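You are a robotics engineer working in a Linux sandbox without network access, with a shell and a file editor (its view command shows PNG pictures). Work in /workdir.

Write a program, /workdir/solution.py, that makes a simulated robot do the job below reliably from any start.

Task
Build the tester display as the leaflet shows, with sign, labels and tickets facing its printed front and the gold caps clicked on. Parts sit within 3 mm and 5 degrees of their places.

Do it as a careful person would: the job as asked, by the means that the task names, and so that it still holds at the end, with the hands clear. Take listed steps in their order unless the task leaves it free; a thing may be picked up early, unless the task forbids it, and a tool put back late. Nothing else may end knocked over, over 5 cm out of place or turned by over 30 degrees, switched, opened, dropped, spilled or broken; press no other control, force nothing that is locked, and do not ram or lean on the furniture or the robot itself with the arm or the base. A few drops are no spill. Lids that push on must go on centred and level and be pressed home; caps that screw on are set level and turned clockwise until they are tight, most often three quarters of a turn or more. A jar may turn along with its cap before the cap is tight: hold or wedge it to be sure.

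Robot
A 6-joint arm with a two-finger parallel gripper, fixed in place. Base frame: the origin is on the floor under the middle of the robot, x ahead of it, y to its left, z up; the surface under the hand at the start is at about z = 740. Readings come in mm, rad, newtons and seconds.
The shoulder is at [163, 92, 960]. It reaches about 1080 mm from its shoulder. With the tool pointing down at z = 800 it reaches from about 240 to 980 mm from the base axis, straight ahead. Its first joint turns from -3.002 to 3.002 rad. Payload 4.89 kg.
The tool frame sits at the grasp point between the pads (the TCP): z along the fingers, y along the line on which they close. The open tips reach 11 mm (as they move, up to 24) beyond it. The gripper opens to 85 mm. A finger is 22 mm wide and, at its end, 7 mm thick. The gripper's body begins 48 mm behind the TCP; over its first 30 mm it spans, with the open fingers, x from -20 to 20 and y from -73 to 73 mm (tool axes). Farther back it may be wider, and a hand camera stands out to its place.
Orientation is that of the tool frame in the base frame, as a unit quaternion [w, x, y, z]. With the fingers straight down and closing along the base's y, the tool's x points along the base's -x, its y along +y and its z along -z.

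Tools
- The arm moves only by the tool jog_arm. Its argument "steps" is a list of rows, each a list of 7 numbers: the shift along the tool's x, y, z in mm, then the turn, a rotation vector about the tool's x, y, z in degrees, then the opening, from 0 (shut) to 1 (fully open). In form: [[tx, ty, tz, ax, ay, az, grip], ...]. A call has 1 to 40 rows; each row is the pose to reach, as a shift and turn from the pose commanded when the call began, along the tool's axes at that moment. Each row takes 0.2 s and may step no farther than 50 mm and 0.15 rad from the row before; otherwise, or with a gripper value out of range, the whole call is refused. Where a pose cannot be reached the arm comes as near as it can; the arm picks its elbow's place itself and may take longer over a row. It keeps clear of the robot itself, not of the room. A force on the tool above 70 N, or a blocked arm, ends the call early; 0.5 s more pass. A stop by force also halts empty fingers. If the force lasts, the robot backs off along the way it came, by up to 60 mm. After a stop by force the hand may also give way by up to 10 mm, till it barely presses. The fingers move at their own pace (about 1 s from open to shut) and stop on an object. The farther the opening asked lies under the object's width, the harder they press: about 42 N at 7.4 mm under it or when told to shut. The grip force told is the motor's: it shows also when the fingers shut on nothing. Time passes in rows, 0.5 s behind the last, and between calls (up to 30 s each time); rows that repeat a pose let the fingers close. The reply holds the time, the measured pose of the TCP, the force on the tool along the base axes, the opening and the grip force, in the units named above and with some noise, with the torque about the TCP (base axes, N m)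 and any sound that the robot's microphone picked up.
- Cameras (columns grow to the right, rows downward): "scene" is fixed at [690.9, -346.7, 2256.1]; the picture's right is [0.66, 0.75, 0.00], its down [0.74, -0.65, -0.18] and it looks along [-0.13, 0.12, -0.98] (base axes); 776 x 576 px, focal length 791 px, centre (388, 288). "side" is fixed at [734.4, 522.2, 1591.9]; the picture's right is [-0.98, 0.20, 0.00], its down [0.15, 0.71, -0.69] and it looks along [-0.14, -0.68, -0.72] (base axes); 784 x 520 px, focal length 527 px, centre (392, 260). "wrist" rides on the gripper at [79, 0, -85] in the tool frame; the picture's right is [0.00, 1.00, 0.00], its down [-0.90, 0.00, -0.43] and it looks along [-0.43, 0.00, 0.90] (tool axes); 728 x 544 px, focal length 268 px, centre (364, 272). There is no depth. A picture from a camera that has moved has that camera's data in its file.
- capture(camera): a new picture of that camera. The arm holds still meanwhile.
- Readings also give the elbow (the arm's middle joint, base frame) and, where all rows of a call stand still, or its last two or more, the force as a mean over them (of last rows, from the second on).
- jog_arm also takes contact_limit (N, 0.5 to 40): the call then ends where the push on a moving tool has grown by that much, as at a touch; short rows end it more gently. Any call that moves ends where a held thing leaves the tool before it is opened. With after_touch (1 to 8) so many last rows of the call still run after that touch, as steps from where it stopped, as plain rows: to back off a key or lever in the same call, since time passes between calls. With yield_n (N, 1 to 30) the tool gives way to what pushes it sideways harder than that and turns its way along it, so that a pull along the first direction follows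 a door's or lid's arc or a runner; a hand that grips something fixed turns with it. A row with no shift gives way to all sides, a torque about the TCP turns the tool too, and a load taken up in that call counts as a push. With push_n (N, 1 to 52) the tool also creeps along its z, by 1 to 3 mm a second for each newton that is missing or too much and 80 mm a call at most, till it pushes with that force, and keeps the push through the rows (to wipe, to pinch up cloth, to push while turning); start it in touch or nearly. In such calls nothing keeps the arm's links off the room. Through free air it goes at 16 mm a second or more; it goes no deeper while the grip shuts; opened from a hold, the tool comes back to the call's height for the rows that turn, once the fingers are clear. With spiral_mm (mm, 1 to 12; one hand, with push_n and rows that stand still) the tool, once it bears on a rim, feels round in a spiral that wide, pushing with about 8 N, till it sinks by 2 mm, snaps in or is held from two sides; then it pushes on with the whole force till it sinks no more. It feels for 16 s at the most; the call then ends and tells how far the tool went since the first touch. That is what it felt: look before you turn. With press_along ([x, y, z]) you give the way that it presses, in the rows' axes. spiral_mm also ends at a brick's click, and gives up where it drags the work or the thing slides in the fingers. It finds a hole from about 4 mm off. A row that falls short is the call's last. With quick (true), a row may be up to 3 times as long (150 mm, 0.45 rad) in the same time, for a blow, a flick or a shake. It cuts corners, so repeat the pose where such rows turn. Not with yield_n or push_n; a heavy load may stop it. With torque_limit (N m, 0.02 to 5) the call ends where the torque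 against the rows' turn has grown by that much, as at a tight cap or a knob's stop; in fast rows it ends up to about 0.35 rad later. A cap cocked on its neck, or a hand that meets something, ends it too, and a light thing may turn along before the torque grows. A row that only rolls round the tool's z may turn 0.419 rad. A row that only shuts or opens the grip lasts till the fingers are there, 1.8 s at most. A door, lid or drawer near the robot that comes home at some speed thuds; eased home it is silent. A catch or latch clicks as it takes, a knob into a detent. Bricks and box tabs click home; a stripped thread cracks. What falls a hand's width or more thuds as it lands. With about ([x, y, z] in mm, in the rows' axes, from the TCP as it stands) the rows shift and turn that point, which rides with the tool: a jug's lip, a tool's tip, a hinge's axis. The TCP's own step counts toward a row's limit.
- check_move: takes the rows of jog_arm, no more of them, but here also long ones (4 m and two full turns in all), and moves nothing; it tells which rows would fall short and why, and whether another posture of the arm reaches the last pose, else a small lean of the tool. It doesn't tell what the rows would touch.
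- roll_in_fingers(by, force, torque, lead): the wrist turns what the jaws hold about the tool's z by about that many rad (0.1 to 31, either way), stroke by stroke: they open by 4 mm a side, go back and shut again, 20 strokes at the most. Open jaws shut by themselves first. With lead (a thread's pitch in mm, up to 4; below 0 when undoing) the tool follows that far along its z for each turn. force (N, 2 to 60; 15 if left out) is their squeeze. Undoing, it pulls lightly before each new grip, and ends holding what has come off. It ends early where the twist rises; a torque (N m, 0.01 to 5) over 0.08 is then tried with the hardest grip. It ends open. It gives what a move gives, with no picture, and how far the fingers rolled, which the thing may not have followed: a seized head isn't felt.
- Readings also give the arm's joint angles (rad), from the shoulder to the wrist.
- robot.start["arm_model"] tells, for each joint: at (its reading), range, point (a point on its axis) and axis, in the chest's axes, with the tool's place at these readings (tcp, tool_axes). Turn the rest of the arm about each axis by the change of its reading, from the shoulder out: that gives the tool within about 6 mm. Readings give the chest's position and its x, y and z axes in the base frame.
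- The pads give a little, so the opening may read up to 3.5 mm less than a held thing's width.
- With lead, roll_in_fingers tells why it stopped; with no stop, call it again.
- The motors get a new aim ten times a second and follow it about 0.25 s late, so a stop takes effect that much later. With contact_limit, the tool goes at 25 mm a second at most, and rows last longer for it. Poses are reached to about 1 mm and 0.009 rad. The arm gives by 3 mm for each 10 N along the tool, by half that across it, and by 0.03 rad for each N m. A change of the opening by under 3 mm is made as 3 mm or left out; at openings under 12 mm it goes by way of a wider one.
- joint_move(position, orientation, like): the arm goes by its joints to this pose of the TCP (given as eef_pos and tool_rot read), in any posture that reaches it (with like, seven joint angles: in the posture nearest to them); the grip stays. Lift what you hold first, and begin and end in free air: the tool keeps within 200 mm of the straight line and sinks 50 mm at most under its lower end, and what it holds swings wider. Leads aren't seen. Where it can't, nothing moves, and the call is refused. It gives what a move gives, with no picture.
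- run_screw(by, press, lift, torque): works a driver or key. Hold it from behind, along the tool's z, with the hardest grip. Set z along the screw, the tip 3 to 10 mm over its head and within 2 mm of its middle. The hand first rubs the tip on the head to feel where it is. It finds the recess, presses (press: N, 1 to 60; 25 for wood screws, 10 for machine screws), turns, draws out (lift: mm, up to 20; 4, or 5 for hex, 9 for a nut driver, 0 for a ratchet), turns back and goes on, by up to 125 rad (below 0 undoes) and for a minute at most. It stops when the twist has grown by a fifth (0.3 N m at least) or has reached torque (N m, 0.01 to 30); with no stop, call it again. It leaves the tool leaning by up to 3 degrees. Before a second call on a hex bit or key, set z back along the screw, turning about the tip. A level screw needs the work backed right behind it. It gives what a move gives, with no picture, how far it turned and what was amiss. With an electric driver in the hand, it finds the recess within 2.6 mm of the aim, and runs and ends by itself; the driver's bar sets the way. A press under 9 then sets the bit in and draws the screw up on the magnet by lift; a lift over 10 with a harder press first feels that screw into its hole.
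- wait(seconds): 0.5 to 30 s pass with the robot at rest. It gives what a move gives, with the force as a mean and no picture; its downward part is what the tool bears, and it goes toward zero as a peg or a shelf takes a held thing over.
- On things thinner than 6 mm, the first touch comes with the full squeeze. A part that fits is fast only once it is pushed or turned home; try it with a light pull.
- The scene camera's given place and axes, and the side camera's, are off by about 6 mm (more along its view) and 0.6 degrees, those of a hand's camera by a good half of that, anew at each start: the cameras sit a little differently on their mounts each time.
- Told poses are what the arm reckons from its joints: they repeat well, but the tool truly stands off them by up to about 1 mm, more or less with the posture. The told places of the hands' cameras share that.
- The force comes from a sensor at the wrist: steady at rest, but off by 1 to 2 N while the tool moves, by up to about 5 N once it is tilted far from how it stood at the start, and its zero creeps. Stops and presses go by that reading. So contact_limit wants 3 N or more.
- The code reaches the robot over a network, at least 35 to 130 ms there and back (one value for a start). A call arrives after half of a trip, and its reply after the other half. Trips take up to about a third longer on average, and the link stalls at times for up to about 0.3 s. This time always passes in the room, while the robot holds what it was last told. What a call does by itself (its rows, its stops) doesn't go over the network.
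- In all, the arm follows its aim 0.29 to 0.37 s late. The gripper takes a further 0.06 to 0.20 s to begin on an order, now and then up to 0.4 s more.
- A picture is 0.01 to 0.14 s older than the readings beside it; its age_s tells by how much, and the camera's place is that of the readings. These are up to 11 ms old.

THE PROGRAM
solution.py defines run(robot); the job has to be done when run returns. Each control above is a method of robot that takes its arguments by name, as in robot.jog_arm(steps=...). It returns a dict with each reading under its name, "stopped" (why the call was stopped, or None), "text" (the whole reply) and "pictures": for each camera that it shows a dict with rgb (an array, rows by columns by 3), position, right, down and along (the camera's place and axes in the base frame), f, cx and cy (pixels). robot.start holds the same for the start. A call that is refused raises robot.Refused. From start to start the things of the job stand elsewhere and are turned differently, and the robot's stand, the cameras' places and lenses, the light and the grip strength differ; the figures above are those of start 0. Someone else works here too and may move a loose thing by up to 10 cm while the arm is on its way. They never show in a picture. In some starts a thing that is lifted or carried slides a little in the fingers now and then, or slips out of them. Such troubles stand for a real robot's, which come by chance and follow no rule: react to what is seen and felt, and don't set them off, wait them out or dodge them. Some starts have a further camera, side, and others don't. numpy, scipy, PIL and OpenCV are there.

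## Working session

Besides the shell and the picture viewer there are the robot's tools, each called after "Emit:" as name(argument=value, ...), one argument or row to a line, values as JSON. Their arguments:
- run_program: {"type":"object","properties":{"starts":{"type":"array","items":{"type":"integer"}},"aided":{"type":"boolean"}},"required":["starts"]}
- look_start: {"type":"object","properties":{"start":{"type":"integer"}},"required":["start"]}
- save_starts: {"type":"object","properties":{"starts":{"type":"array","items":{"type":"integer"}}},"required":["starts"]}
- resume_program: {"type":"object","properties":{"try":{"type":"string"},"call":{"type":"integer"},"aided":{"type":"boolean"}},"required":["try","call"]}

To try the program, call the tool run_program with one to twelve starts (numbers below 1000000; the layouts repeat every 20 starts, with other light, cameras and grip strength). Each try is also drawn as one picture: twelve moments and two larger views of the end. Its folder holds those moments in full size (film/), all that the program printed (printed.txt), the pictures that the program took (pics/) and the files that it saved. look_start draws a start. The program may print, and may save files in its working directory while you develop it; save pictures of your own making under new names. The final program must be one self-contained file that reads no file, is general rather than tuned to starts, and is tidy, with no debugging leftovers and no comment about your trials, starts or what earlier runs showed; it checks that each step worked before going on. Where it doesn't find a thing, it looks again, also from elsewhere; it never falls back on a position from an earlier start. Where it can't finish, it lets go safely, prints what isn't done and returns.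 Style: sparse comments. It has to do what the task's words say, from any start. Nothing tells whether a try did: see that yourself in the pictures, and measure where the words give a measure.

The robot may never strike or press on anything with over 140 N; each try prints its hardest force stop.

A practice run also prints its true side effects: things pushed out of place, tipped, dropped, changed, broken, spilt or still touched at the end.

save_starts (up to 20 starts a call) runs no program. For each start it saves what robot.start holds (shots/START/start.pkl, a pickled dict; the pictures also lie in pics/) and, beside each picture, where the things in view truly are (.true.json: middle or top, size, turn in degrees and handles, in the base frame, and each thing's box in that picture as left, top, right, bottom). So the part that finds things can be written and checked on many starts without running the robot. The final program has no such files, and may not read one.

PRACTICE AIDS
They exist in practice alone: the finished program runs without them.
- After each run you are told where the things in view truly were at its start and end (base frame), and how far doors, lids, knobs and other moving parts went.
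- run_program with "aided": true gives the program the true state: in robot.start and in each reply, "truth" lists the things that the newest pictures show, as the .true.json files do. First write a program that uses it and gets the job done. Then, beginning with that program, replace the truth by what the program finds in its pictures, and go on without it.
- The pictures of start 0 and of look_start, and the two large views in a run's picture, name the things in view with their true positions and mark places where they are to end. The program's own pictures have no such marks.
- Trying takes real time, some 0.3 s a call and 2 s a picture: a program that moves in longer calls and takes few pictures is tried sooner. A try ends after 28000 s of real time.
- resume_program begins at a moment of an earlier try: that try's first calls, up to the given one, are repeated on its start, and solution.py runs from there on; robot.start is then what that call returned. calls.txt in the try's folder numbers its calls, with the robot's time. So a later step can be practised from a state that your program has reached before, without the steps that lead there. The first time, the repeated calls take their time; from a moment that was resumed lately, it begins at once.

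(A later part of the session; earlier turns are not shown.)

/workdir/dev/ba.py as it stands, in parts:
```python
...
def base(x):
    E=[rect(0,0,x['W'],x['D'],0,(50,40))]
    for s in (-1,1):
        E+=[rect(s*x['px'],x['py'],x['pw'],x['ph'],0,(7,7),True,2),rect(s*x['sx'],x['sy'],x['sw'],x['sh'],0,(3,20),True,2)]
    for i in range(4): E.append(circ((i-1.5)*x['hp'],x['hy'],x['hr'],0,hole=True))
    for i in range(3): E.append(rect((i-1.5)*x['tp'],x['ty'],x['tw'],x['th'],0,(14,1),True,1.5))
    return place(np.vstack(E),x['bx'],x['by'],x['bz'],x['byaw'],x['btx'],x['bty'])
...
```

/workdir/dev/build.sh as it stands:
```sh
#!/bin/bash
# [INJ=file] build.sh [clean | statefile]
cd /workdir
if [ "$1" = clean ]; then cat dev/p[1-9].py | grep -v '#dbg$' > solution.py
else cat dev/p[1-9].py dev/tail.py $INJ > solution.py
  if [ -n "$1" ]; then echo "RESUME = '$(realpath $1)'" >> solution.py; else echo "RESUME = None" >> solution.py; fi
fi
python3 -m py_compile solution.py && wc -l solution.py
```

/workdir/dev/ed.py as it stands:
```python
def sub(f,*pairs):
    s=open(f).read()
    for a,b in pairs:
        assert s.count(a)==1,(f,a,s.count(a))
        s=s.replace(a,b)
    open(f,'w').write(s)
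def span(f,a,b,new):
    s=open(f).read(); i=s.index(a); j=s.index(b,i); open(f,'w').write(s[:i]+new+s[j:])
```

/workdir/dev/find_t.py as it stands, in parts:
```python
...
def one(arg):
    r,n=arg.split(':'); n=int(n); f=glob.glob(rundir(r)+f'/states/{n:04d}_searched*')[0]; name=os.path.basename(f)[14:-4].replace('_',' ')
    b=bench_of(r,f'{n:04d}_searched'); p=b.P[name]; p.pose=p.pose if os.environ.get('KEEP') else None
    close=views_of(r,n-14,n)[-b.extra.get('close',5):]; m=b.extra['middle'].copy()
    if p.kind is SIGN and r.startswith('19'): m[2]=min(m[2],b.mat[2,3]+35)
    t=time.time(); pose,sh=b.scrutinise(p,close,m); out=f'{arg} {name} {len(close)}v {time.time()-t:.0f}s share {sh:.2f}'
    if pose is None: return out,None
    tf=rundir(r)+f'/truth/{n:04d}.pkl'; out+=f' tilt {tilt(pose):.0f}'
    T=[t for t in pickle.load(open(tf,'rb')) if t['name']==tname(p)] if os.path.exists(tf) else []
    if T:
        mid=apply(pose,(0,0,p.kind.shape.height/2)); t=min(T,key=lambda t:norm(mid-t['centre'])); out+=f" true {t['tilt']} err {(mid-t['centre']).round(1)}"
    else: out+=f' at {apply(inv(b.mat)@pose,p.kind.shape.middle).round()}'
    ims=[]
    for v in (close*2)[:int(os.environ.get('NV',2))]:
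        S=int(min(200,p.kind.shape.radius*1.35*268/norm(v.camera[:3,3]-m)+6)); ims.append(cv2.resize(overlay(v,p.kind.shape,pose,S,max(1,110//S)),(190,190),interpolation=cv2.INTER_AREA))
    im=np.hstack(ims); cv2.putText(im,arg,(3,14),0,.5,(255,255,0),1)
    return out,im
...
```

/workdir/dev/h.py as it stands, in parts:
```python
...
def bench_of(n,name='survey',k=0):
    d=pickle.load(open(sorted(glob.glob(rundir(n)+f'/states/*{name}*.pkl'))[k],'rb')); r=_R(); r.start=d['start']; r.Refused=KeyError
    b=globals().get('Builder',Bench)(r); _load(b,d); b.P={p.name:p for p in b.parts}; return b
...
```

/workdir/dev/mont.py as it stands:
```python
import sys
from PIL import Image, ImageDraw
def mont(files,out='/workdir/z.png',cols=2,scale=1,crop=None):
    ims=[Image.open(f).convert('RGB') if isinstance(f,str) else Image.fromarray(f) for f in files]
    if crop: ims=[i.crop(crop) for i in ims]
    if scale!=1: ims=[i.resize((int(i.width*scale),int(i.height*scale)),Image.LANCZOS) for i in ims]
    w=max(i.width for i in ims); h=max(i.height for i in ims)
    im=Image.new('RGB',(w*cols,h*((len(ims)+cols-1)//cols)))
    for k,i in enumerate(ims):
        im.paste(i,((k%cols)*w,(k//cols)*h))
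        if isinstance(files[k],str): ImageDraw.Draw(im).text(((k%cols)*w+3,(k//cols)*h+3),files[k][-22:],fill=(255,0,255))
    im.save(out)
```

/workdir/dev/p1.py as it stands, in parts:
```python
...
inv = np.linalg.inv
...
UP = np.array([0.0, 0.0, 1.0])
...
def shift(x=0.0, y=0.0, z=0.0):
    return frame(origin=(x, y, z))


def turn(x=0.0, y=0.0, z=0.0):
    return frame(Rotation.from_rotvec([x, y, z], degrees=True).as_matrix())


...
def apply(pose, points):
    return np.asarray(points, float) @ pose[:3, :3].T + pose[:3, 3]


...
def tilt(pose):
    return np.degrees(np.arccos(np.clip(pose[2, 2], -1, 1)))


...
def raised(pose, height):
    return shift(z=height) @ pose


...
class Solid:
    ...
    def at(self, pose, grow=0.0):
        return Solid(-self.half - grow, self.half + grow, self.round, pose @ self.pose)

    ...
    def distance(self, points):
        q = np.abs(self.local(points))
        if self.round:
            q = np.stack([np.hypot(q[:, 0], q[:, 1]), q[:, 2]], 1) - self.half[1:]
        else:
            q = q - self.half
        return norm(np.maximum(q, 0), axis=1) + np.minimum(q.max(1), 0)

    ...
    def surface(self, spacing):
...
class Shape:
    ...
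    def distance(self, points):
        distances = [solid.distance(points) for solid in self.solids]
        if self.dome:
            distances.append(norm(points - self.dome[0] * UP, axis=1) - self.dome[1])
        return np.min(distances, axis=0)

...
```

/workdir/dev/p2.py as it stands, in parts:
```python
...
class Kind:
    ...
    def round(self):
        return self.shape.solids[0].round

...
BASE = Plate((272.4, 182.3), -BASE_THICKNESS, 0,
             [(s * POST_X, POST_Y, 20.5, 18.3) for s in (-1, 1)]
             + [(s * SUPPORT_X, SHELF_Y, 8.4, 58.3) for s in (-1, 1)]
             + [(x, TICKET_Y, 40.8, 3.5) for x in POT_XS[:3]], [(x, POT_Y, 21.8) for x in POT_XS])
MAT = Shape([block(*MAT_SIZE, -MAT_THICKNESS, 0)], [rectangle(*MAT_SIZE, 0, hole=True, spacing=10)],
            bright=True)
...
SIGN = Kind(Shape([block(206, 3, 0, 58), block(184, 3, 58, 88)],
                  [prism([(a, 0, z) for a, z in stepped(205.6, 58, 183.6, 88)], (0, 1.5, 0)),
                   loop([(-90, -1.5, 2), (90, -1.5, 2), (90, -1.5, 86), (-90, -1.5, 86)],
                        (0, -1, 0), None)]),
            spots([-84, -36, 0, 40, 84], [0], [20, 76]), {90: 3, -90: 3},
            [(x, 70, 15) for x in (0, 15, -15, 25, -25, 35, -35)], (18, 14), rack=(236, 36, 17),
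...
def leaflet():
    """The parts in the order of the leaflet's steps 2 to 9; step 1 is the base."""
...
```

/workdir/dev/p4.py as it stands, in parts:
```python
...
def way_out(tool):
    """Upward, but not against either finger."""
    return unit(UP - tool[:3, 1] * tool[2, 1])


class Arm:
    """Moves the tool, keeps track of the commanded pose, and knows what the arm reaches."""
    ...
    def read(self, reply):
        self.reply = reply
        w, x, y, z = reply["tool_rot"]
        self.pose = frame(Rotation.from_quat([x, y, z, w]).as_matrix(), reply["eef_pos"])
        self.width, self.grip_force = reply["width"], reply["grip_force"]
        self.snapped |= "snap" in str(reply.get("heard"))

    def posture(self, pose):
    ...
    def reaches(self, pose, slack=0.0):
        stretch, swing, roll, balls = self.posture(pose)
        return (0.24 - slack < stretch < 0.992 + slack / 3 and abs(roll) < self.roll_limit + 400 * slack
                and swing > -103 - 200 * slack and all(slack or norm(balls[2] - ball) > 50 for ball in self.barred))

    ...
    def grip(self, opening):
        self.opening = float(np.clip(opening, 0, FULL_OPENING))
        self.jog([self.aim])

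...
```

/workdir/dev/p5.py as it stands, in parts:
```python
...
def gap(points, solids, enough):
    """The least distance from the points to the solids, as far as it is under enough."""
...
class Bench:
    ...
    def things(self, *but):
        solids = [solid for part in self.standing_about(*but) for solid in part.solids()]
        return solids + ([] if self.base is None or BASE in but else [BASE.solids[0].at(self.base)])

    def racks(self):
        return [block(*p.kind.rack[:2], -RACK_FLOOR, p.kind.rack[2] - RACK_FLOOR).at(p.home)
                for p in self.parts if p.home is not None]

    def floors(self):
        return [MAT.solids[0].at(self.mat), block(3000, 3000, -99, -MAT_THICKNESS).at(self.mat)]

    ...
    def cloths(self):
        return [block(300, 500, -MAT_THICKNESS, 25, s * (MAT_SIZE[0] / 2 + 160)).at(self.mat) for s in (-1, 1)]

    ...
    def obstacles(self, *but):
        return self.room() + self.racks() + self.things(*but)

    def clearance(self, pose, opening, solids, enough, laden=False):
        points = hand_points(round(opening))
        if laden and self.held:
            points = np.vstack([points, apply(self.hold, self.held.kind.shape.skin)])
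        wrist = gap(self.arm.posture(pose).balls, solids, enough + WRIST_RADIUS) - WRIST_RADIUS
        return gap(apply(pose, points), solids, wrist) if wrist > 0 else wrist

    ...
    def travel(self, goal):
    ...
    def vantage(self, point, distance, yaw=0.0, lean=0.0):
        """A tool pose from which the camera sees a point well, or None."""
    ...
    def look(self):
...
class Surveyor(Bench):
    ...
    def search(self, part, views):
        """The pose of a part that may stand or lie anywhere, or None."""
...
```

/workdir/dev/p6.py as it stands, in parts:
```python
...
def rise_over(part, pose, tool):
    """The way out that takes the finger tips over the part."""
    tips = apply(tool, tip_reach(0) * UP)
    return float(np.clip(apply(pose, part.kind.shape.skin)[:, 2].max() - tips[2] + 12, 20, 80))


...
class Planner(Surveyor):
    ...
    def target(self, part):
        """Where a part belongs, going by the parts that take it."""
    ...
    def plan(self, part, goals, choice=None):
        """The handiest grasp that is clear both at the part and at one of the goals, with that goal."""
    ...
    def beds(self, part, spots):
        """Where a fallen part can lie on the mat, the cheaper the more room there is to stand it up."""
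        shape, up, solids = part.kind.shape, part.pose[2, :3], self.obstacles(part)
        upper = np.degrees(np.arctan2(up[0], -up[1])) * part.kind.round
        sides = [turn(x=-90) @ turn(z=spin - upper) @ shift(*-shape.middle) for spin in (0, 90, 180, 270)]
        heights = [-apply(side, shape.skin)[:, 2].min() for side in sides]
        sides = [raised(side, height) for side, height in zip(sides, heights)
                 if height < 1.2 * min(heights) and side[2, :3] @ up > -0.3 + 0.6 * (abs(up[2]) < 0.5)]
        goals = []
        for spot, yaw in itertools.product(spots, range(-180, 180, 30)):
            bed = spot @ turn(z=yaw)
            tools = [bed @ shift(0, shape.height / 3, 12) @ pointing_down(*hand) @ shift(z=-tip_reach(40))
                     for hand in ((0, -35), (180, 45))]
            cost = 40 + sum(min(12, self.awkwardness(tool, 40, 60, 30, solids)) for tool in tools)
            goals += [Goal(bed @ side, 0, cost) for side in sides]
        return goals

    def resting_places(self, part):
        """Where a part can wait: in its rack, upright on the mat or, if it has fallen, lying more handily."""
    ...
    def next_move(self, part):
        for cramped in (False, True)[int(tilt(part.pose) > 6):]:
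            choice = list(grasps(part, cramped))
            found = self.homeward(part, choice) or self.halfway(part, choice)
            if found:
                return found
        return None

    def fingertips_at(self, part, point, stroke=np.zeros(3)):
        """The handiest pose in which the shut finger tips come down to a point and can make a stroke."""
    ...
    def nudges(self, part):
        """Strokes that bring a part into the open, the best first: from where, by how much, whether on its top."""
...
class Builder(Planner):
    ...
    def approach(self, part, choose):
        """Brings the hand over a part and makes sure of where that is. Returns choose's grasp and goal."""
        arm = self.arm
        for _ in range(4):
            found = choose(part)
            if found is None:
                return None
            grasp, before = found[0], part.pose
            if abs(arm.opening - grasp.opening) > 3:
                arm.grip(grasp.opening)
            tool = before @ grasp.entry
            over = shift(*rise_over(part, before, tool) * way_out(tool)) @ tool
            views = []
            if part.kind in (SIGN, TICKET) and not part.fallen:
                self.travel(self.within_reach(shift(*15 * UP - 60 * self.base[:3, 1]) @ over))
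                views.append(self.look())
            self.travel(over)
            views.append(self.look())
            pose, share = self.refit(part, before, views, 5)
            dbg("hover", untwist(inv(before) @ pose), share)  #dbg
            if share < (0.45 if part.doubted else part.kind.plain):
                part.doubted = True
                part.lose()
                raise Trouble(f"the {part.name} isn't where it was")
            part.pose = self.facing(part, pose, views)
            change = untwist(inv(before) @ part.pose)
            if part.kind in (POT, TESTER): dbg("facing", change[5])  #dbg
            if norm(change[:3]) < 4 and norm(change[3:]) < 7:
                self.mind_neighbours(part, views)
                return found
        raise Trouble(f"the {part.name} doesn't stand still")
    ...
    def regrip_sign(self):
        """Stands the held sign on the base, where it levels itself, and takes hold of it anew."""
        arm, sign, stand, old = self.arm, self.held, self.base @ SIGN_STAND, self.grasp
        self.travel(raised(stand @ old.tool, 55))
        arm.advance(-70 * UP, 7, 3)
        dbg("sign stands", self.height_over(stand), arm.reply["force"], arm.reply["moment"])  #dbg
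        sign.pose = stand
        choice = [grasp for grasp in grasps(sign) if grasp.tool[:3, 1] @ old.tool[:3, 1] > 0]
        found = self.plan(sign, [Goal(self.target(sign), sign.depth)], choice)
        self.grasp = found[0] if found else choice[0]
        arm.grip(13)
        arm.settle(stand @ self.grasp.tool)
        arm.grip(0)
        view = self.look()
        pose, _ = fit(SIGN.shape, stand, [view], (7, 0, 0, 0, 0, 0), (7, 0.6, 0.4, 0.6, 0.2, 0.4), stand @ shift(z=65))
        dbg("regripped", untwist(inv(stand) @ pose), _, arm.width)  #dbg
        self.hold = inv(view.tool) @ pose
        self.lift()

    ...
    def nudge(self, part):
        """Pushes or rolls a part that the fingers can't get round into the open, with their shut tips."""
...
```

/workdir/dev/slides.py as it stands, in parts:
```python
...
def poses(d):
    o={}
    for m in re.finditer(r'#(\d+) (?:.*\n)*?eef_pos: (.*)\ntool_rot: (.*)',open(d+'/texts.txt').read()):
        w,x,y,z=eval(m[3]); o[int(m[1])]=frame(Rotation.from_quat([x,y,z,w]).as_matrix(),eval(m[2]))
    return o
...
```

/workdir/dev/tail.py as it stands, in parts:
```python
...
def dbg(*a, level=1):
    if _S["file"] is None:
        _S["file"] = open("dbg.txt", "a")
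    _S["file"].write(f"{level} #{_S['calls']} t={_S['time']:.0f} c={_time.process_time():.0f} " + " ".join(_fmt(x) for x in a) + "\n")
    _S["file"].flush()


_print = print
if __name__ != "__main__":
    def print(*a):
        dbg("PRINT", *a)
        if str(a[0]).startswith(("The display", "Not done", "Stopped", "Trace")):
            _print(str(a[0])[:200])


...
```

View /tmp/a.png

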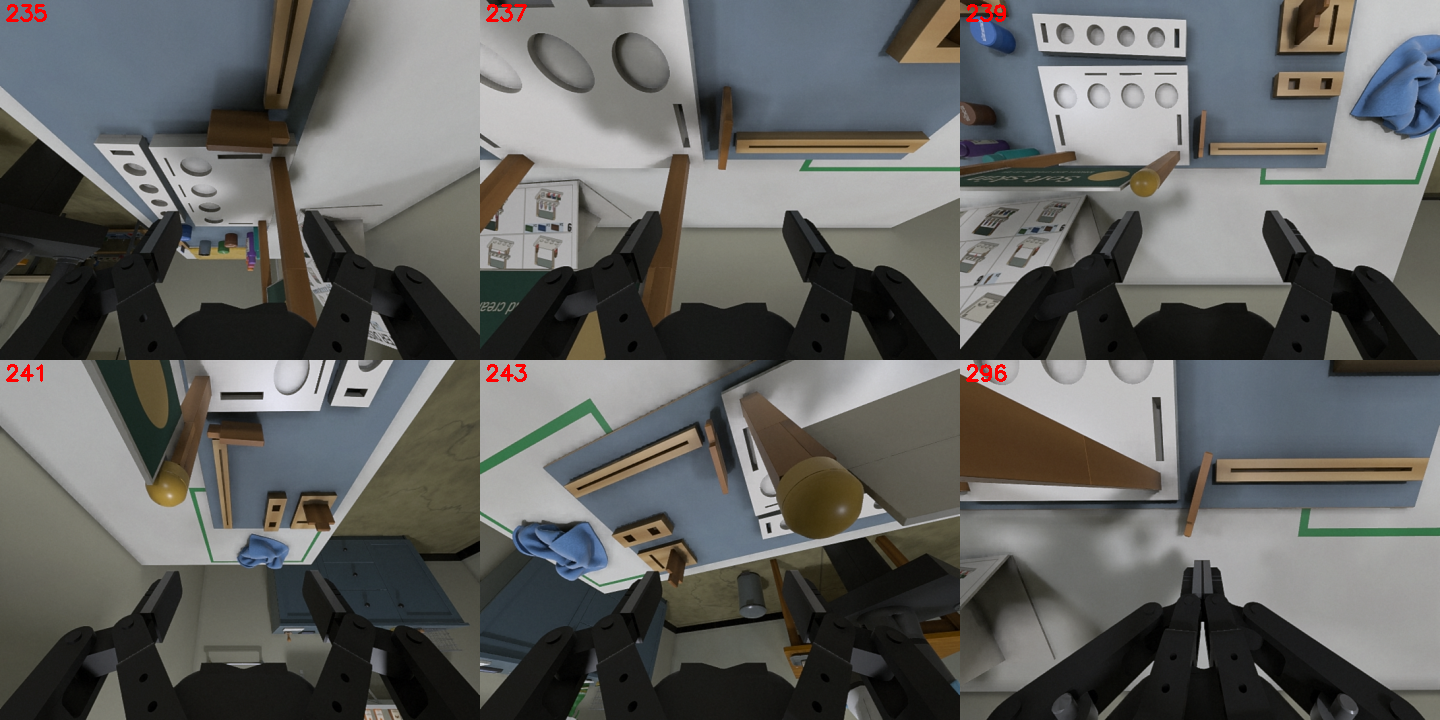

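```bash
cd /workdir && export OMP_NUM_THREADS=1 OPENBLAS_NUM_THREADS=1; sed -n 1,21p dev/h.py; cat > dev/t283.py <<'E'
exec(open('dev/h.py').read())
import time
b=bench_of('31/283','0301_before_left_support'); p=next(x for x in b.parts if x.name=='left support')
g,goal=b.next_move(p); tool=p.pose@g.entry; over=shift(*rise_over(p,p.pose,tool)*way_out(tool))@tool
M=inv(b.mat); print('part',(M@p.pose).round(2)); print('tool',(M@tool).round(2)); print('over',(M@over)[:3,3].round(), b.arm.posture(over)[:3]); print('start',(M@b.arm.aim).round(2), b.arm.posture(b.arm.aim)[:3])
b.arm.opening=b.arm.width=g.opening
solids=b.obstacles()+b.floors()
for name,d in (('up',UP),('back tool',-over[:3,2]),('left',-b.mat[:3,0]),('behind',b.mat[:3,1]),('front',-b.mat[:3,1])):
    print(name,[(round(b.clearance(shift(*h*d)@over,g.opening,solids,30)),int(b.arm.reaches(shift(*h*d)@over,0.01))) for h in (0,10,25,50,80,120,180,250)])
E
python3 dev/t283.py 2>&1 | tail -25 | cut -c1-200
```

```text
"""offline harness: exec(open('dev/h.py').read())"""
import sys,glob,pickle,os,json,time
sys.path.insert(0,'/workdir/dev')
from mont import mont
exec(''.join(open(f).read() for f in sorted(glob.glob('/workdir/dev/p[1-9].py')))+open('/workdir/dev/tail.py').read())
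LEVEL=1
def dbg(*a,level=1):
    if level<=LEVEL: print(' '.join(_fmt(x) for x in a))
def dbg_view(v): pass
def dbg_state(*a,**k): pass
def rundir(n):
    n,_,s=str(n).partition('/'); return glob.glob(f'/workdir/runs/{int(n):03d}_'+(f'start{s}' if s else '*'))[0]
def load_view(f):
    d=pickle.load(open(f,'rb')); v=View.__new__(View); v.__dict__.update(d); v.rgb=np.float32(v.rgb)
    v.blockers=[Solid(-h,h,r,p) for h,r,p in d['blockers']]; v.n=int(os.path.basename(f)[:4]); return v
def views_of(n,lo=0,hi=9999): return [load_view(f) for f in sorted(glob.glob(rundir(n)+'/views/*.pkl')) if lo<=int(os.path.basename(f)[:4])<=hi]
def view_at(n,k): return load_view(rundir(n)+f'/views/{k:04d}.pkl')
class _R: pass
def bench_of(n,name='survey',k=0):
    d=pickle.load(open(sorted(glob.glob(rundir(n)+f'/states/*{name}*.pkl'))[k],'rb')); r=_R(); r.start=d['start']; r.Refused=KeyError
    b=globals().get('Builder',Bench)(r); _load(b,d); b.P={p.name:p for p in b.parts}; return b
plan left support width 8 slants 30.00 60.00 yaw -0.00 goal 180 [-124.   86.    8.    0.   -0.  180.] 18.69
part [[  -0.96    0.      0.27 -174.97]
 [   0.27   -0.      0.96  113.92]
 [   0.      1.      0.     29.  ]
 [   0.      0.      0.      1.  ]]
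tool [[  -0.24   -0.96   -0.14 -156.97]
 [  -0.83    0.27   -0.48  177.73]
 [   0.5     0.     -0.87   48.57]
 [   0.      0.      0.      1.  ]]
over [-157.  178.   91.] (np.float64(0.9886711505751427), np.float64(-34.83283450361766), np.float64(22.802298075795186))
start [[   0.32    0.94   -0.12 -168.46]
 [   0.88   -0.34   -0.32  142.88]
 [  -0.34    0.     -0.94  250.58]
 [   0.      0.      0.      1.  ]] (np.float64(0.9588596741197218), np.float64(-32.810366160292986), np.float64(-149.41884693552618))
up [(10, 1), (18, 1), (18, 1), (18, 0), (18, 0), (15, 0), (26, 0), (30, 0)]
back tool [(10, 1), (17, 0), (25, 0), (30, 0), (30, 0), (30, 0), (30, 0), (9, 0)]
left [(10, 1), (7, 1), (7, 0), (24, 0), (29, 0), (26, 0), (24, 0), (30, 0)]
behind [(10, 1), (11, 0), (17, 0), (27, 0), (26, 0), (-8, 0), (-51, 0), (-121, 0)]
front [(10, 1), (8, 1), (-5, 1), (-8, 1), (-8, 1), (-8, 1), (4, 1), (30, 1)]
```

```bash
cd /workdir && export OMP_NUM_THREADS=1 OPENBLAS_NUM_THREADS=1; ls dev/*.py | tr '\n' ' '; echo; head -3 dev/*plan*_t.py dev/drop*_t.py 2>/dev/null | cut -c1-200; python3 - <<'E'
exec(open('/workdir/dev/ed.py').read())
sub('dev/p6.py',
('''        sides = [raised(side, height) for side, height in zip(sides, heights)
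                 if height < 1.2 * min(heights) and side[2, :3] @ up > -0.3 + 0.6 * (abs(up[2]) < 0.5)]
''','''        sides = [raised(side, height) for side, height in zip(sides, heights) if side[2, :3] @ up > 0.98
                 or height < 1.2 * min(heights) and side[2, :3] @ up > -0.3 + 0.6 * (abs(up[2]) < 0.5)]
'''))
E
cat > dev/t283.py <<'E'
exec(open('dev/h.py').read())
for n in ('0244','0265','0283','0301'):
    b=bench_of('31/283',n+'_before_left_support'); p=b.P['left support']; t=time.time()
    print(n); f=b.next_move(p); print('   ->',f and (inv(b.mat)@f[1].pose)[:3,3].round(), round(time.time()-t))
E
python3 dev/t283.py 2>&1 | cut -c1-200
```

```text
dev/ba.py dev/blob_t.py dev/blur2.py dev/blur_t.py dev/cases.py dev/clean_v1.py dev/crop.py dev/cup2.py dev/cup_t.py dev/descents.py dev/dims.py dev/ed.py dev/ends.py dev/ev_t.py dev/final_views.py dev/find_t.py dev/grips.py dev/h.py dev/hold2_e.py dev/hold2_t.py dev/hold_t.py dev/inject1.py dev/inject2.py dev/inject3.py dev/inject4.py dev/labels.py dev/leaf2.py dev/leaf_t.py dev/lean_t.py dev/lids.py dev/lids2.py dev/lids3.py dev/lids4.py dev/lids5.py dev/light_t.py dev/lint.py dev/m2.py dev/m3.py dev/m4.py dev/m5.py dev/margins.py dev/marks_t.py dev/marks_t2.py dev/measure.py dev/mont.py dev/np_t.py dev/p1.py dev/p2.py dev/p3.py dev/p4.py dev/p5.py dev/p6.py dev/plans.py dev/search_t.py dev/self_t.py dev/show.py dev/slides.py dev/surv_t.py dev/t.py dev/t1.py dev/t2.py dev/t283.py dev/t3.py dev/t4.py dev/t5.py dev/t6.py dev/t7.py dev/tail.py dev/tilts.py dev/x1.py dev/x2.py dev/x3.py dev/x4.py 
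0244
no plan left support 2
plan left support width 8 slants 7.50 7.50 yaw -0.00 goal None [-220.   62.   29.   90.   -0.   -0.] 44.38
plan left support width 8 slants 45.00 45.00 yaw -0.00 goal 180 [-124.   86.    8.    0.   -0.  180.] 9.06
   -> [-220.   62.   29.] 2
0265
no plan left support 2
plan left support width 8 slants 0.00 0.00 yaw -0.00 goal None [-220.    2.   29.   90.   -0.   -0.] 45.18
plan left support width 8 slants 45.00 45.00 yaw -0.00 goal 180 [-124.   86.    8.    0.   -0.  180.] 9.06
   -> [-220.    2.   29.] 2
0283
no plan left support 2
plan left support width 8 slants 0.00 0.00 yaw -0.00 goal None [-220.   62.   29.   90.   -0.   -0.] 45.84
plan left support width 8 slants 45.00 45.00 yaw -0.00 goal 180 [-124.   86.    8.    0.   -0.  180.] 9.06
   -> [-220.   62.   29.] 2
0301
plan left support width 8 slants 30.00 60.00 yaw -0.00 goal 180 [-124.   86.    8.    0.   -0.  180.] 18.69
   -> [-124.   86.    8.] 0
```

```bash
cd /workdir && export OMP_NUM_THREADS=1 OPENBLAS_NUM_THREADS=1; grep -n "def approach" -A20 dev/p6.py | grep -n "travel" ; python3 - <<'E'
exec(open('/workdir/dev/ed.py').read())
sub('dev/p6.py',
('''            self.travel(over)
            views.append(self.look())
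''','''            try:
                self.travel(over)
            except NoWay:
                part.misses += (tool,)
                raise
            views.append(self.look())
'''),
('''        arm = self.arm
        for point, stroke, on_top in self.nudges(part):
            with contextlib.suppress(NoWay):
                tool = self.fingertips_at(part, point, stroke)
                break
''','''        arm = self.arm
        arm.grip(0)
        for point, stroke, on_top in self.nudges(part):
            with contextlib.suppress(NoWay):
                tool = self.fingertips_at(part, point, stroke)
                self.travel(raised(tool, 22))
                break
'''),
('''        arm.grip(0)
        self.travel(raised(tool, 22))
        touched''','''        touched'''))
E
cat > dev/drop_t.py <<'E'
"""drop_t.py lo hi [kinds] : planner + router on random resting poses (no vision, no physics)"""
exec(open('dev/h.py').read())
LEVEL=int(os.environ.get('L',0))
def _jog(self,poses,**o):
    self.aim=self.pose=poses[-1]; self.width=self.opening if _B.held is None else _B.grasp.width
Arm.jog=_jog
ATT={'post':{'lying':[turn(x=90)@turn(z=s) for s in (0,90,180,270)]},
 'sign':{'up':[turn(x=-90)],'down':[turn(x=90)]},
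 'cap':{'upright':[turn()],'side':[turn(x=90)],'dome':[turn(x=120)],'over':[turn(x=180)]},
 'support':{'flat':[turn(y=90),turn(y=-90)],'edge':[turn(x=90),turn(x=-90)],'upright':[turn()]},
 'shelf':{'upright':[turn()],'side':[turn(x=90),turn(x=-90)],'over':[turn(x=180)]},
 'tester':{'lying':[turn(x=90)@turn(z=s) for s in range(0,360,40)],'upright':[turn()]},
 'pot':{'upright':[turn()],'side':[turn(x=90)@turn(z=s) for s in range(0,360,40)],'over':[turn(x=180)]},
 'cup':{'upright':[turn()],'side':[turn(x=90)],'over':[turn(x=180)]},
 'ticket':{'up':[turn(x=-90)],'down':[turn(x=90)]}}
def case(seed,kinds):
    rng=np.random.default_rng(seed); kind=kinds[seed%len(kinds)]
    while 1:
        run=rng.choice([r for r in sorted(glob.glob('runs/031_*')+glob.glob('runs/028_*')) if '283' not in r])
        name=rng.choice([p.name for p in leaflet() if p.name.endswith(kind)])
        b=bench_of(run[5:8]+'/'+run.split('start')[1],'before_'+name.replace(' ','_')); p=b.P[name]
        if p.pose is None or p.done or p.fallen or b.held: continue
        att=rng.choice([a for a in ATT[kind] if not os.environ.get('ATT') or a in os.environ['ATT']]); R=ATT[kind][att][rng.integers(len(ATT[kind][att]))]; sh=p.kind.shape
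        a,z=apply(inv(b.mat),p.pose[:3,3]),apply(inv(b.mat),b.target(p)[:3,3])
        for _ in range(300):
            xy=(a+(z-a)*rng.uniform(0,1))[:2]+rng.normal(0,40,2); yaw=rng.uniform(-180,180) if kind not in('sign','shelf') else rng.normal(0,25)
            pose=b.mat@shift(*xy)@turn(z=yaw)@R@shift(*-sh.middle); mid=pose[:3,3]+pose[:3,:3]@sh.middle
            on=BASE.distance(apply(inv(b.base),[np.r_[mid[:2],b.base[2,3]-5]]))[0]<-4.9
            if abs(xy[1])>(155 if not on else 999): continue
            pose=raised(pose,(b.base[2,3] if on else b.mat[2,3])-apply(pose,sh.skin)[:,2].min()); sk=apply(pose,sh.skin)
            if gap(sk,b.things(p,BASE)+b.racks(),3)>0.5 and (on or gap(sk,[BASE.solids[0].at(b.base)],3)>0.5):
                p.pose=pose; return b,p,f'{seed} {run[-3:]} {name} {att} {"base" if on else "mat"} {(xy-apply(inv(b.mat),b.base[:3,3])[:2]).round()} {yaw:.0f}'
def play(b,p):
    global _B; _B=b; arm=b.arm; log=[]; arm.opening=arm.width=85
    for step in range(9):
        keep=p.pose
        arm.aim=arm.pose=b.vantage(b.base[:3,3],420,0,20); arm.opening=arm.width=85
        try:
            f=None if p.fallen and len(p.misses)>1 else b.next_move(p)
            if f is None:
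                p.misses=(); arm.reply={'stopped':None}; b.nudge(p); log.append('nudge')
                mid=apply(p.pose,p.kind.shape.middle); on=BASE.distance(apply(inv(b.base),[np.r_[mid[:2],b.base[2,3]-5]]))[0]<0
                if not on and gap(apply(p.pose,p.kind.shape.skin)-10*UP,[BASE.solids[0].at(b.base)],1)>0: p.pose=raised(p.pose,b.mat[2,3]-apply(p.pose,p.kind.shape.skin)[:,2].min())
                continue
            g,goal=f; arm.opening=arm.width=g.opening; tool=p.pose@g.entry
            try: b.travel(shift(*rise_over(p,p.pose,tool)*way_out(tool))@tool)
            except NoWay: p.misses+=(tool,); log.append('NOWAY-to'); continue
            b.held,b.hold,b.grasp,p.misses=p,inv(g.tool),g,(); arm.width=g.width
            arm.aim=arm.pose=shift(*(36*way_out(tool) if g.entry is g.tool else 80*UP))@tool
            try: b.travel(raised(goal.pose@g.tool,goal.depth+18+37*(p.kind is SIGN)))
            except NoWay:
                log.append('NOWAY-laden'); f2=b.plan(p,b.resting_places(p))
                if f2 is None: b.held=None; continue
                goal=f2[1]
            b.held=None; p.pose=goal.pose
            if goal.spin is not None: return 'ok',log
            log.append('rack' if goal.depth else 'stand' if tilt(goal.pose)<20 else 'bed')
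        except Trouble as t: b.held=None; return 'FAIL',log+[str(t)[:22]]
    return 'FAIL',log
if __name__=='__main__':
    kinds=sys.argv[3].split(',') if len(sys.argv)>3 else list(ATT)
    for seed in range(int(sys.argv[1]),int(sys.argv[2])):
        b,p,txt=case(seed,kinds); t=time.time(); r,log=play(b,p); _print(r,txt,'|',*log,f'{time.time()-t:.0f}s',flush=True)
E
(timeout 560 python3 dev/drop_t.py 0 90 > /tmp/d0.txt 2>&1 &) ; timeout 560 python3 dev/drop_t.py 90 180 > /tmp/d1.txt 2>&1; sleep 2; cat /tmp/d0.txt /tmp/d1.txt | wc -l; cat /tmp/d0.txt /tmp/d1.txt | grep -v "^ok.*| \(stand \|rack \|bed stand \|bed \)\?[0-9]*s$" | cut -c1-170 | head -50
```

```text
15:316-                self.travel(self.within_reach(shift(*15 * UP - 60 * self.base[:3, 1]) @ over))
17:318-            self.travel(over)
129
ok 0 284 right post lying base [-29.  -9.] 157 | bed rack 4s
FAIL 4 280 shelf over base [ 89. -29.] -41 | nudge nudge nudge nudge nudge nudge nudge nudge nudge 28s
FAIL 13 285 shelf over base [ 21. -84.] -1 | nudge nudge nudge nudge nudge nudge nudge nudge nudge 23s
FAIL 22 281 shelf side base [ 50. -22.] -18 | nudge nudge nudge nudge nudge nudge nudge nudge nudge 52s
FAIL 31 276 shelf over mat [  24. -197.] 19 | nudge nudge nudge nudge nudge nudge nudge nudge nudge 21s
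FAIL 33 285 blue pot side base [51. 18.] 6 | the hand can't get at  66s
FAIL 40 276 shelf over mat [ -37. -215.] 8 | nudge nudge nudge nudge nudge nudge nudge nudge nudge 15s
FAIL 49 252 shelf side base [-40. -84.] 3 | nudge nudge nudge nudge nudge nudge nudge nudge nudge 21s
ok 52 287 steel cup side base [108. -36.] -92 | nudge bed stand 24s
ok 62 262 blue ticket down mat [  41. -139.] 153 | bed rack 5s
FAIL 67 282 shelf side mat [  63. -160.] 23 | nudge nudge nudge nudge nudge nudge nudge nudge nudge 45s
ok 72 286 right post lying base [-63.  27.] 163 | bed rack 10s
ok 90 279 left post lying base [-128.   57.] -180 | bed rack 5s
ok 98 259 brown ticket down mat [ 199. -144.] -38 | bed rack 6s
ok 107 254 blue ticket down base [ 55. -72.] 27 | nudge rack 17s
ok 113 258 pink tester upright mat [185.  88.] 180 | NOWAY-laden stand 24s
ok 116 257 green ticket down mat [ 149. -189.] 1 | bed rack 5s
FAIL 121 258 shelf side base [ 32. -85.] -22 | nudge nudge nudge nudge nudge nudge nudge nudge nudge 49s
FAIL 124 285 steel cup over base [70. -3.] -21 | the hand can't get at  97s
ok 129 276 left support flat mat [-173.  -26.] -77 | nudge 7s
FAIL 130 280 shelf side base [ 40. -84.] 35 | nudge nudge nudge nudge nudge nudge nudge nudge nudge 14s
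FAIL 132 284 green pot upright base [16.  4.] 40 | the hand can't get at  103s
FAIL 139 262 shelf side mat [  49. -164.] 35 | nudge nudge nudge nudge nudge nudge the hand can't get at  24s
```

```bash
cd /workdir && for f in runs/0{17,18,22,23,26,28,31}_start*/dbg.txt; do awk -v f=$f '/TROUBLE.*left the tool/{w=1} w&&/ searched /{print substr(f,6,3), substr(f,15,3), $6,$7,$8,$9,$10,$11,$12,$13,$14; w=0}' $f; done | sed 's/\[ */[/' | awk '{k=($4 ~ /^\[/)?$3:$4; print k, $0}' | sort | cut -d' ' -f2- | cut -c1-70 | column -c 200 | head -40
```

```text
bash: column: command not found
```

```bash
cd /workdir && python3 - <<'E'
import glob,re,collections
R=collections.defaultdict(list); n=0
for f in sorted(glob.glob('runs/0[123][0-9]_start*/dbg.txt')):
    if f[5:8] not in ('017','018','022','023','026','028','031'): continue
    n+=1; w=None
    for l in open(f):
        m=re.search(r'PRINT At the (.*?): a move stopped.*left the tool',l)
        if m: w=m[1]
        m=re.search(r' searched (.*?) \[(.*?)\] (\S+) (\S+)',l)
        if m and w==m[1]:
            x=list(map(float,m[2].split())); R[w.split()[-1]].append(f'({x[0]:.0f},{x[1]:.0f},{x[2]:.0f}) t{float(m[3]):.0f}'); w=None
print(n,'runs')
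for k,v in R.items(): print(k,len(v),'; '.join(v))
E
```

```text
78 runs
post 2 (-214,53,109) t0; (-227,39,109) t0
cup 3 (168,-30,22) t0; (251,-23,22) t0; (323,-68,23) t0
tester 5 (201,43,44) t0; (-71,-101,15) t91; (354,200,5) t90; (171,17,16) t90; (170,27,16) t90
support 4 (-175,16,4) t90; (-187,-25,4) t90; (-196,97,16) t75; (-169,96,29) t90
shelf 2 (-10,-12,35) t0; (40,-64,9) t0
cap 3 (-236,66,12) t88; (-157,-31,12) t118; (-184,-71,12) t88
pot 1 (315,-71,18) t0
```

```bash
cd /workdir && export OMP_NUM_THREADS=1 OPENBLAS_NUM_THREADS=1; K=support,tester,cap,sign,post,ticket; (timeout 570 python3 dev/drop_t.py 1000 1200 $K > /tmp/d0.txt 2>&1 &) ; timeout 570 python3 dev/drop_t.py 2000 2200 $K > /tmp/d1.txt 2>&1; sleep 2; cat /tmp/d0.txt /tmp/d1.txt | wc -l; cat /tmp/d0.txt /tmp/d1.txt | grep -v "^ok.*| \(nudge \)\?\(stand \|rack \|bed stand \|bed \|bed rack \)\?[0-9]*s$" | cut -c1-170 | head -50
```

```text
158
FAIL 1006 263 left post lying mat [-259.    6.] 105 | the hand can't get at  4s
FAIL 1015 276 teal tester lying base [ 37. -10.] -63 | nudge nudge the hand can't get at  131s
FAIL 1021 255 teal tester lying base [8. 7.] 86 | the hand can't get at  63s
FAIL 1027 278 pink tester lying base [-46.  58.] -102 | the hand can't get at  37s
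ok 1042 281 left post lying mat [-335.   -1.] 102 | nudge nudge bed rack 44s
FAIL 1057 284 teal tester lying base [21. 30.] -119 | the hand can't get at  65s
FAIL 2017 261 purple tester lying base [37.  2.] 92 | nudge the hand can't get at  99s
FAIL 2023 262 pink tester lying base [-43.   8.] -126 | nudge the hand can't get at  66s
FAIL 2035 258 pink tester lying base [17. 74.] -7 | the hand can't get at  45s
FAIL 2089 286 pink tester lying base [-30.  52.] -38 | the hand can't get at  52s
```

```bash
cd /workdir && export OMP_NUM_THREADS=1 OPENBLAS_NUM_THREADS=1; cat > dev/t1006.py <<'E'
import sys; a=sys.argv; sys.argv=['x','0','0']
exec(open('dev/drop_t.py').read()); LEVEL=1
b,p,txt=case(int(a[1]),'support,tester,cap,sign,post,ticket'.split(',')); _print(txt)
im=np.full((520,1000,3),255,np.uint8); M=inv(b.mat)
def px(P): P=apply(M,P); return np.c_[500+P[:,0],260-P[:,1]].astype(np.int32)
for s,c in [(MAT.solids[0].at(b.mat),(230,220,200))]+[(s,(0,120,200)) for s in b.racks()]+[(s,(90,90,90)) for s in b.things(p)]+[(s,(0,0,255)) for s in p.solids()]+[(s,(0,200,0)) for s in b.cloths()]:
    cv2.polylines(im,[cv2.convexHull(px(s.surface(10)))],True,c,1)
cv2.imwrite('/tmp/a.png',im)
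_print(b.next_move(p), len(b.nudges(p)))
E
python3 dev/t1006.py 1006 2>&1 | cut -c1-200 | tail
```

```text
1006 263 left post lying mat [-259.    6.] 105
no plan left post 1
no plan left post 67
None 1
```

View /tmp/a.png

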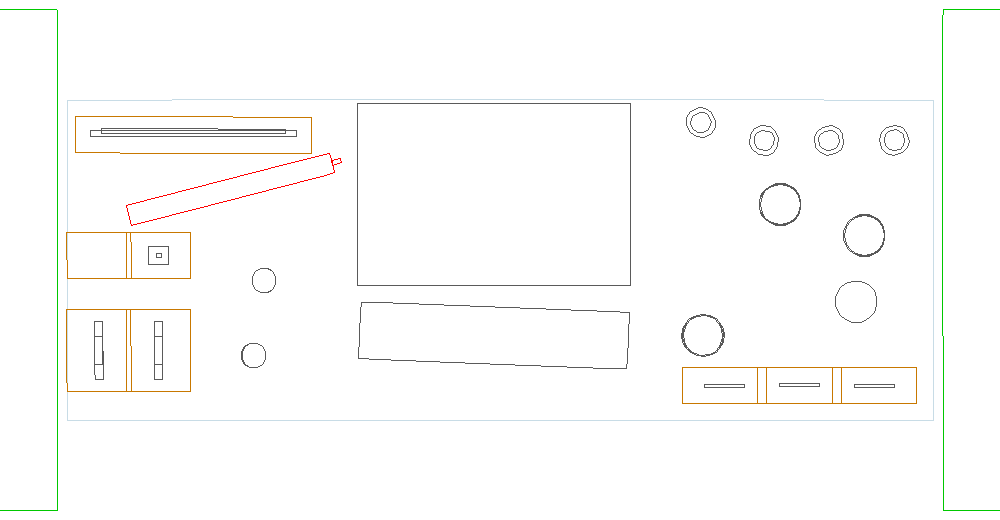

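```bash
cd /workdir; cat dev/inject3.py; sed -n '/^class Spy/,$p' dev/tail.py | head -90; cat dev/ends.py
```

```text
MAX_CALLS = 1400
INJECT = {
 120: [("right post", .25), ("left support", .6), ("pink tester", .7), ("purple tester", .25), ("green ticket", .6)],
 124: [("sign", .25), ("right support", .7), ("teal tester", .45), ("blue pot", .5), ("steel cup", .6)],
 128: [("left cap", .55), ("left support", .45), ("orange tester", .55), ("green pot", .65), ("brown ticket", .55)],
 129: [("left post", .7), ("right cap", .3), ("pink tester", .55), ("purple tester", .7), ("brown pot", .35)],
 131: [("sign", .55), ("shelf", .6), ("teal tester", .3), ("orange tester", .7), ("blue ticket", .35)],
 136: [("right cap", .7), ("right support", .3), ("pink tester", .25), ("teal tester", .7), ("steel cup", .3)],
 137: [("right post", .55), ("left support", .75), ("orange tester", .4), ("blue pot", .3), ("green ticket", .25)],
 138: [("sign", .7), ("right support", .55), ("purple tester", .45), ("green pot", .3), ("blue ticket", .7)],
}
"""ends.py RUN.. : worst true tilt / yaw error at the end (aided runs), and the troubles printed"""
import glob,pickle,sys,os,re
for d in sorted(sum([glob.glob('/workdir/runs/'+p+'_*') for p in sys.argv[1:]],[])):
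    last={}
    for f in sorted(glob.glob(d+'/truth/*.pkl'))[-6:]:
        for t in pickle.load(open(f,'rb')): last[t['name'],t['centre'][0]>0 and round(t['centre'][1]/60) if 'post' in t['name'] or 'support' in t['name'] else 0]=t
    tl=max(last.values(),key=lambda t:t['tilt'],default=None)
    P=[re.sub(r'^. (#\d+) t=\d+ c=\d+ PRINT ',r'\1 ',l.strip()) for l in open(d+'/dbg.txt') if ' PRINT ' in l and 'is built' not in l]
    P=[re.sub(r'a move stopped \(stopped in row \d+: the held thing left.*','SLIP',p).replace('At the ','').replace("isn't where it was",'moved').replace("hasn't clicked",'noclick').replace('The ','').replace('the ','') for p in P]
    print(d[-3:],'tilt',tl and (tl['tilt'],tl['name']),'|',' '.join(P)[:330])
```

```bash
cd /workdir && grep -n "INJECT" -B2 -A14 dev/tail.py | sed -n 1,60p | cut -c1-200; grep -h "left the tool" runs/0{22,23,26,28,31}_start*/dbg.txt | grep " jog " | sed 's/.* jog \([0-9]*\) .*stopped in row \([0-9]*\).*/\2\/\1/' | tr '\n' ' '
```

```text
96-                r = dict(self._r.jog_arm(steps=[[0, 0, 0, 0, 0, 0, wide]] * 3 + [[0, 0, 0, 0, 0, 0, g]]), stopped="injected drop")
97-                _S["calls"] += 1
98:                dbg("INJECTED", hit[0][0], untwist(inv(b.mat) @ b.arm.pose))
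99-                return r
100-            r = getattr(self._r, name)(**k)
101-            if "time" in r:
102-                _S["time"] = r["time"]
103-            if r.get("truth"):
104-                _S["truth"] = r["truth"]
105-                if name == "capture":
106-                    _os.makedirs("truth", exist_ok=True)
107-                    _pickle.dump(r["truth"], open(f"truth/{_S['calls']:04d}.pkl", "wb"))
108-            if name != "capture":
109-                open("texts.txt", "a").write(f"#{_S['calls']} {r['text']}\n")
110-            return r
111-        return call
112-
113-
114-_run = run
115:INJECT = {}
116-MAX_CALLS = 1300
117-ONLY = False
118-
119-
120-def run(robot):
121-    spy = _Spy(robot)
122-    _S["start"] = dict(robot.start)
123:    _S["inject"] = list(INJECT.get(int(_os.getcwd().split("start")[-1]), []))
124:    if INJECT:
125-        see_to = Builder.see_to
126-
127-        def lenient(self, part):
128-            wanted = [p for p in self.parts if p.name in dict(mine)]
129-            if ONLY and not (part in wanted or any(part in p.hosts or any(part in h.hosts for h in p.hosts) for p in wanted)):
130-                return
131-            try:
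132-                see_to(self, part)
133-            except Trouble as t:
134-                dbg("GAVE UP", t)
135-                if any(part in other.hosts for other in self.parts):
136-                    raise
137-                self.parts = [p for p in self.parts if p is not part]
138-        fault, mine = Builder.fault, list(_S["inject"])
21/34 10/14 9/24 12/24 2/32 10/10 6/14 7/17 19/21 14/20 7/33 8/13 6/6 5/15 24/31 3/9 5/14 6/6 18/35 15/20 
```

```bash
cd /workdir && sed -n 82,96p dev/tail.py | cut -c1-220; python3 - <<'E'
import numpy as np
rng=np.random.default_rng(5)
big=["left post","right post","sign","left cap","right cap","left support","right support","shelf","left support","right support","shelf","sign"]
T=["pink tester","teal tester","orange tester","purple tester"]; P=["green pot","blue pot","brown pot","steel cup"]; K=["green ticket","blue ticket","brown ticket"]
s="MAX_CALLS = 1500\nINJECT = {\n"
for i,b in enumerate(big):
    L=[(b,round(rng.uniform(.3,.95),2))]+[(str(t),round(rng.uniform(.6,.97),2)) for t in sorted(rng.choice(T,2,replace=False),key=T.index)]+[(P[i%4],round(rng.uniform(.55,.95),2))]
    if i%2: L.append((K[i%3],round(rng.uniform(.4,.95),2)))
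    s+=f" {140+i}: {[(a,float(f)) for a,f in L]},\n"
open('dev/inject5.py','w').write(s+"}\n"); print(s)
E
INJ=dev/inject5.py dev/build.sh
```

```text
    def __getattr__(self, name):
        def call(**k):
            _S["calls"] += 1
            if _S["calls"] - _S["first"] == MAX_CALLS:
                raise RuntimeError("too many calls")
            b, todo = _S.get("builder"), _S.get("inject", [])
            hit = [t for t in todo if b and b.held and t[0] == b.held.name]
            if hit and name == "jog_arm" and len(k["steps"]) >= 8 and any(f.name == "travel" for f in _tb.extract_stack()):
                todo.remove(hit[0])
                rows, g = k["steps"], k["steps"][0][6]
                n = max(1, min(len(rows) - 2, int(hit[0][1] * len(rows))))
                wide = min(1.0, (b.arm.width + 12) / 85)
                self._r.jog_arm(steps=rows[:n] + [row[:6] + [wide] for row in rows[n:n + 2]])
                r = dict(self._r.jog_arm(steps=[[0, 0, 0, 0, 0, 0, wide]] * 3 + [[0, 0, 0, 0, 0, 0, g]]), stopped="injected drop")
MAX_CALLS = 1500
INJECT = {
 140: [('left post', 0.82), ('pink tester', 0.71), ('purple tester', 0.62), ('green pot', 0.7)],
 141: [('right post', 0.57), ('pink tester', 0.62), ('teal tester', 0.97), ('blue pot', 0.81), ('blue ticket', 0.53)],
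 142: [('sign', 0.58), ('pink tester', 0.91), ('purple tester', 0.75), ('brown pot', 0.75)],
 143: [('left cap', 0.74), ('orange tester', 0.81), ('purple tester', 0.7), ('steel cup', 0.9), ('green ticket', 0.44)],
 144: [('right cap', 0.74), ('pink tester', 0.93), ('purple tester', 0.92), ('green pot', 0.56)],
 145: [('left support', 0.76), ('pink tester', 0.79), ('purple tester', 0.76), ('blue pot', 0.63), ('brown ticket', 0.58)],
 146: [('right support', 0.82), ('pink tester', 0.86), ('teal tester', 0.77), ('brown pot', 0.87)],
 147: [('shelf', 0.45), ('pink tester', 0.9), ('purple tester', 0.79), ('steel cup', 0.75), ('blue ticket', 0.53)],
 148: [('left support', 0.31), ('pink tester', 0.91), ('purple tester', 0.74), ('green pot', 0.93)],
 149: [('right support', 0.56), ('pink tester', 0.81), ('purple tester', 0.69), ('blue pot', 0.85), ('green ticket', 0.77)],
 150: [('shelf', 0.74), ('teal tester', 0.84), ('purple tester', 0.64), ('brown pot', 0.83)],
 151: [('sign', 0.71), ('pink tester', 0.9), ('purple tester', 0.67), ('steel cup', 0.71), ('brown ticket', 0.84)],

2575 solution.py
```

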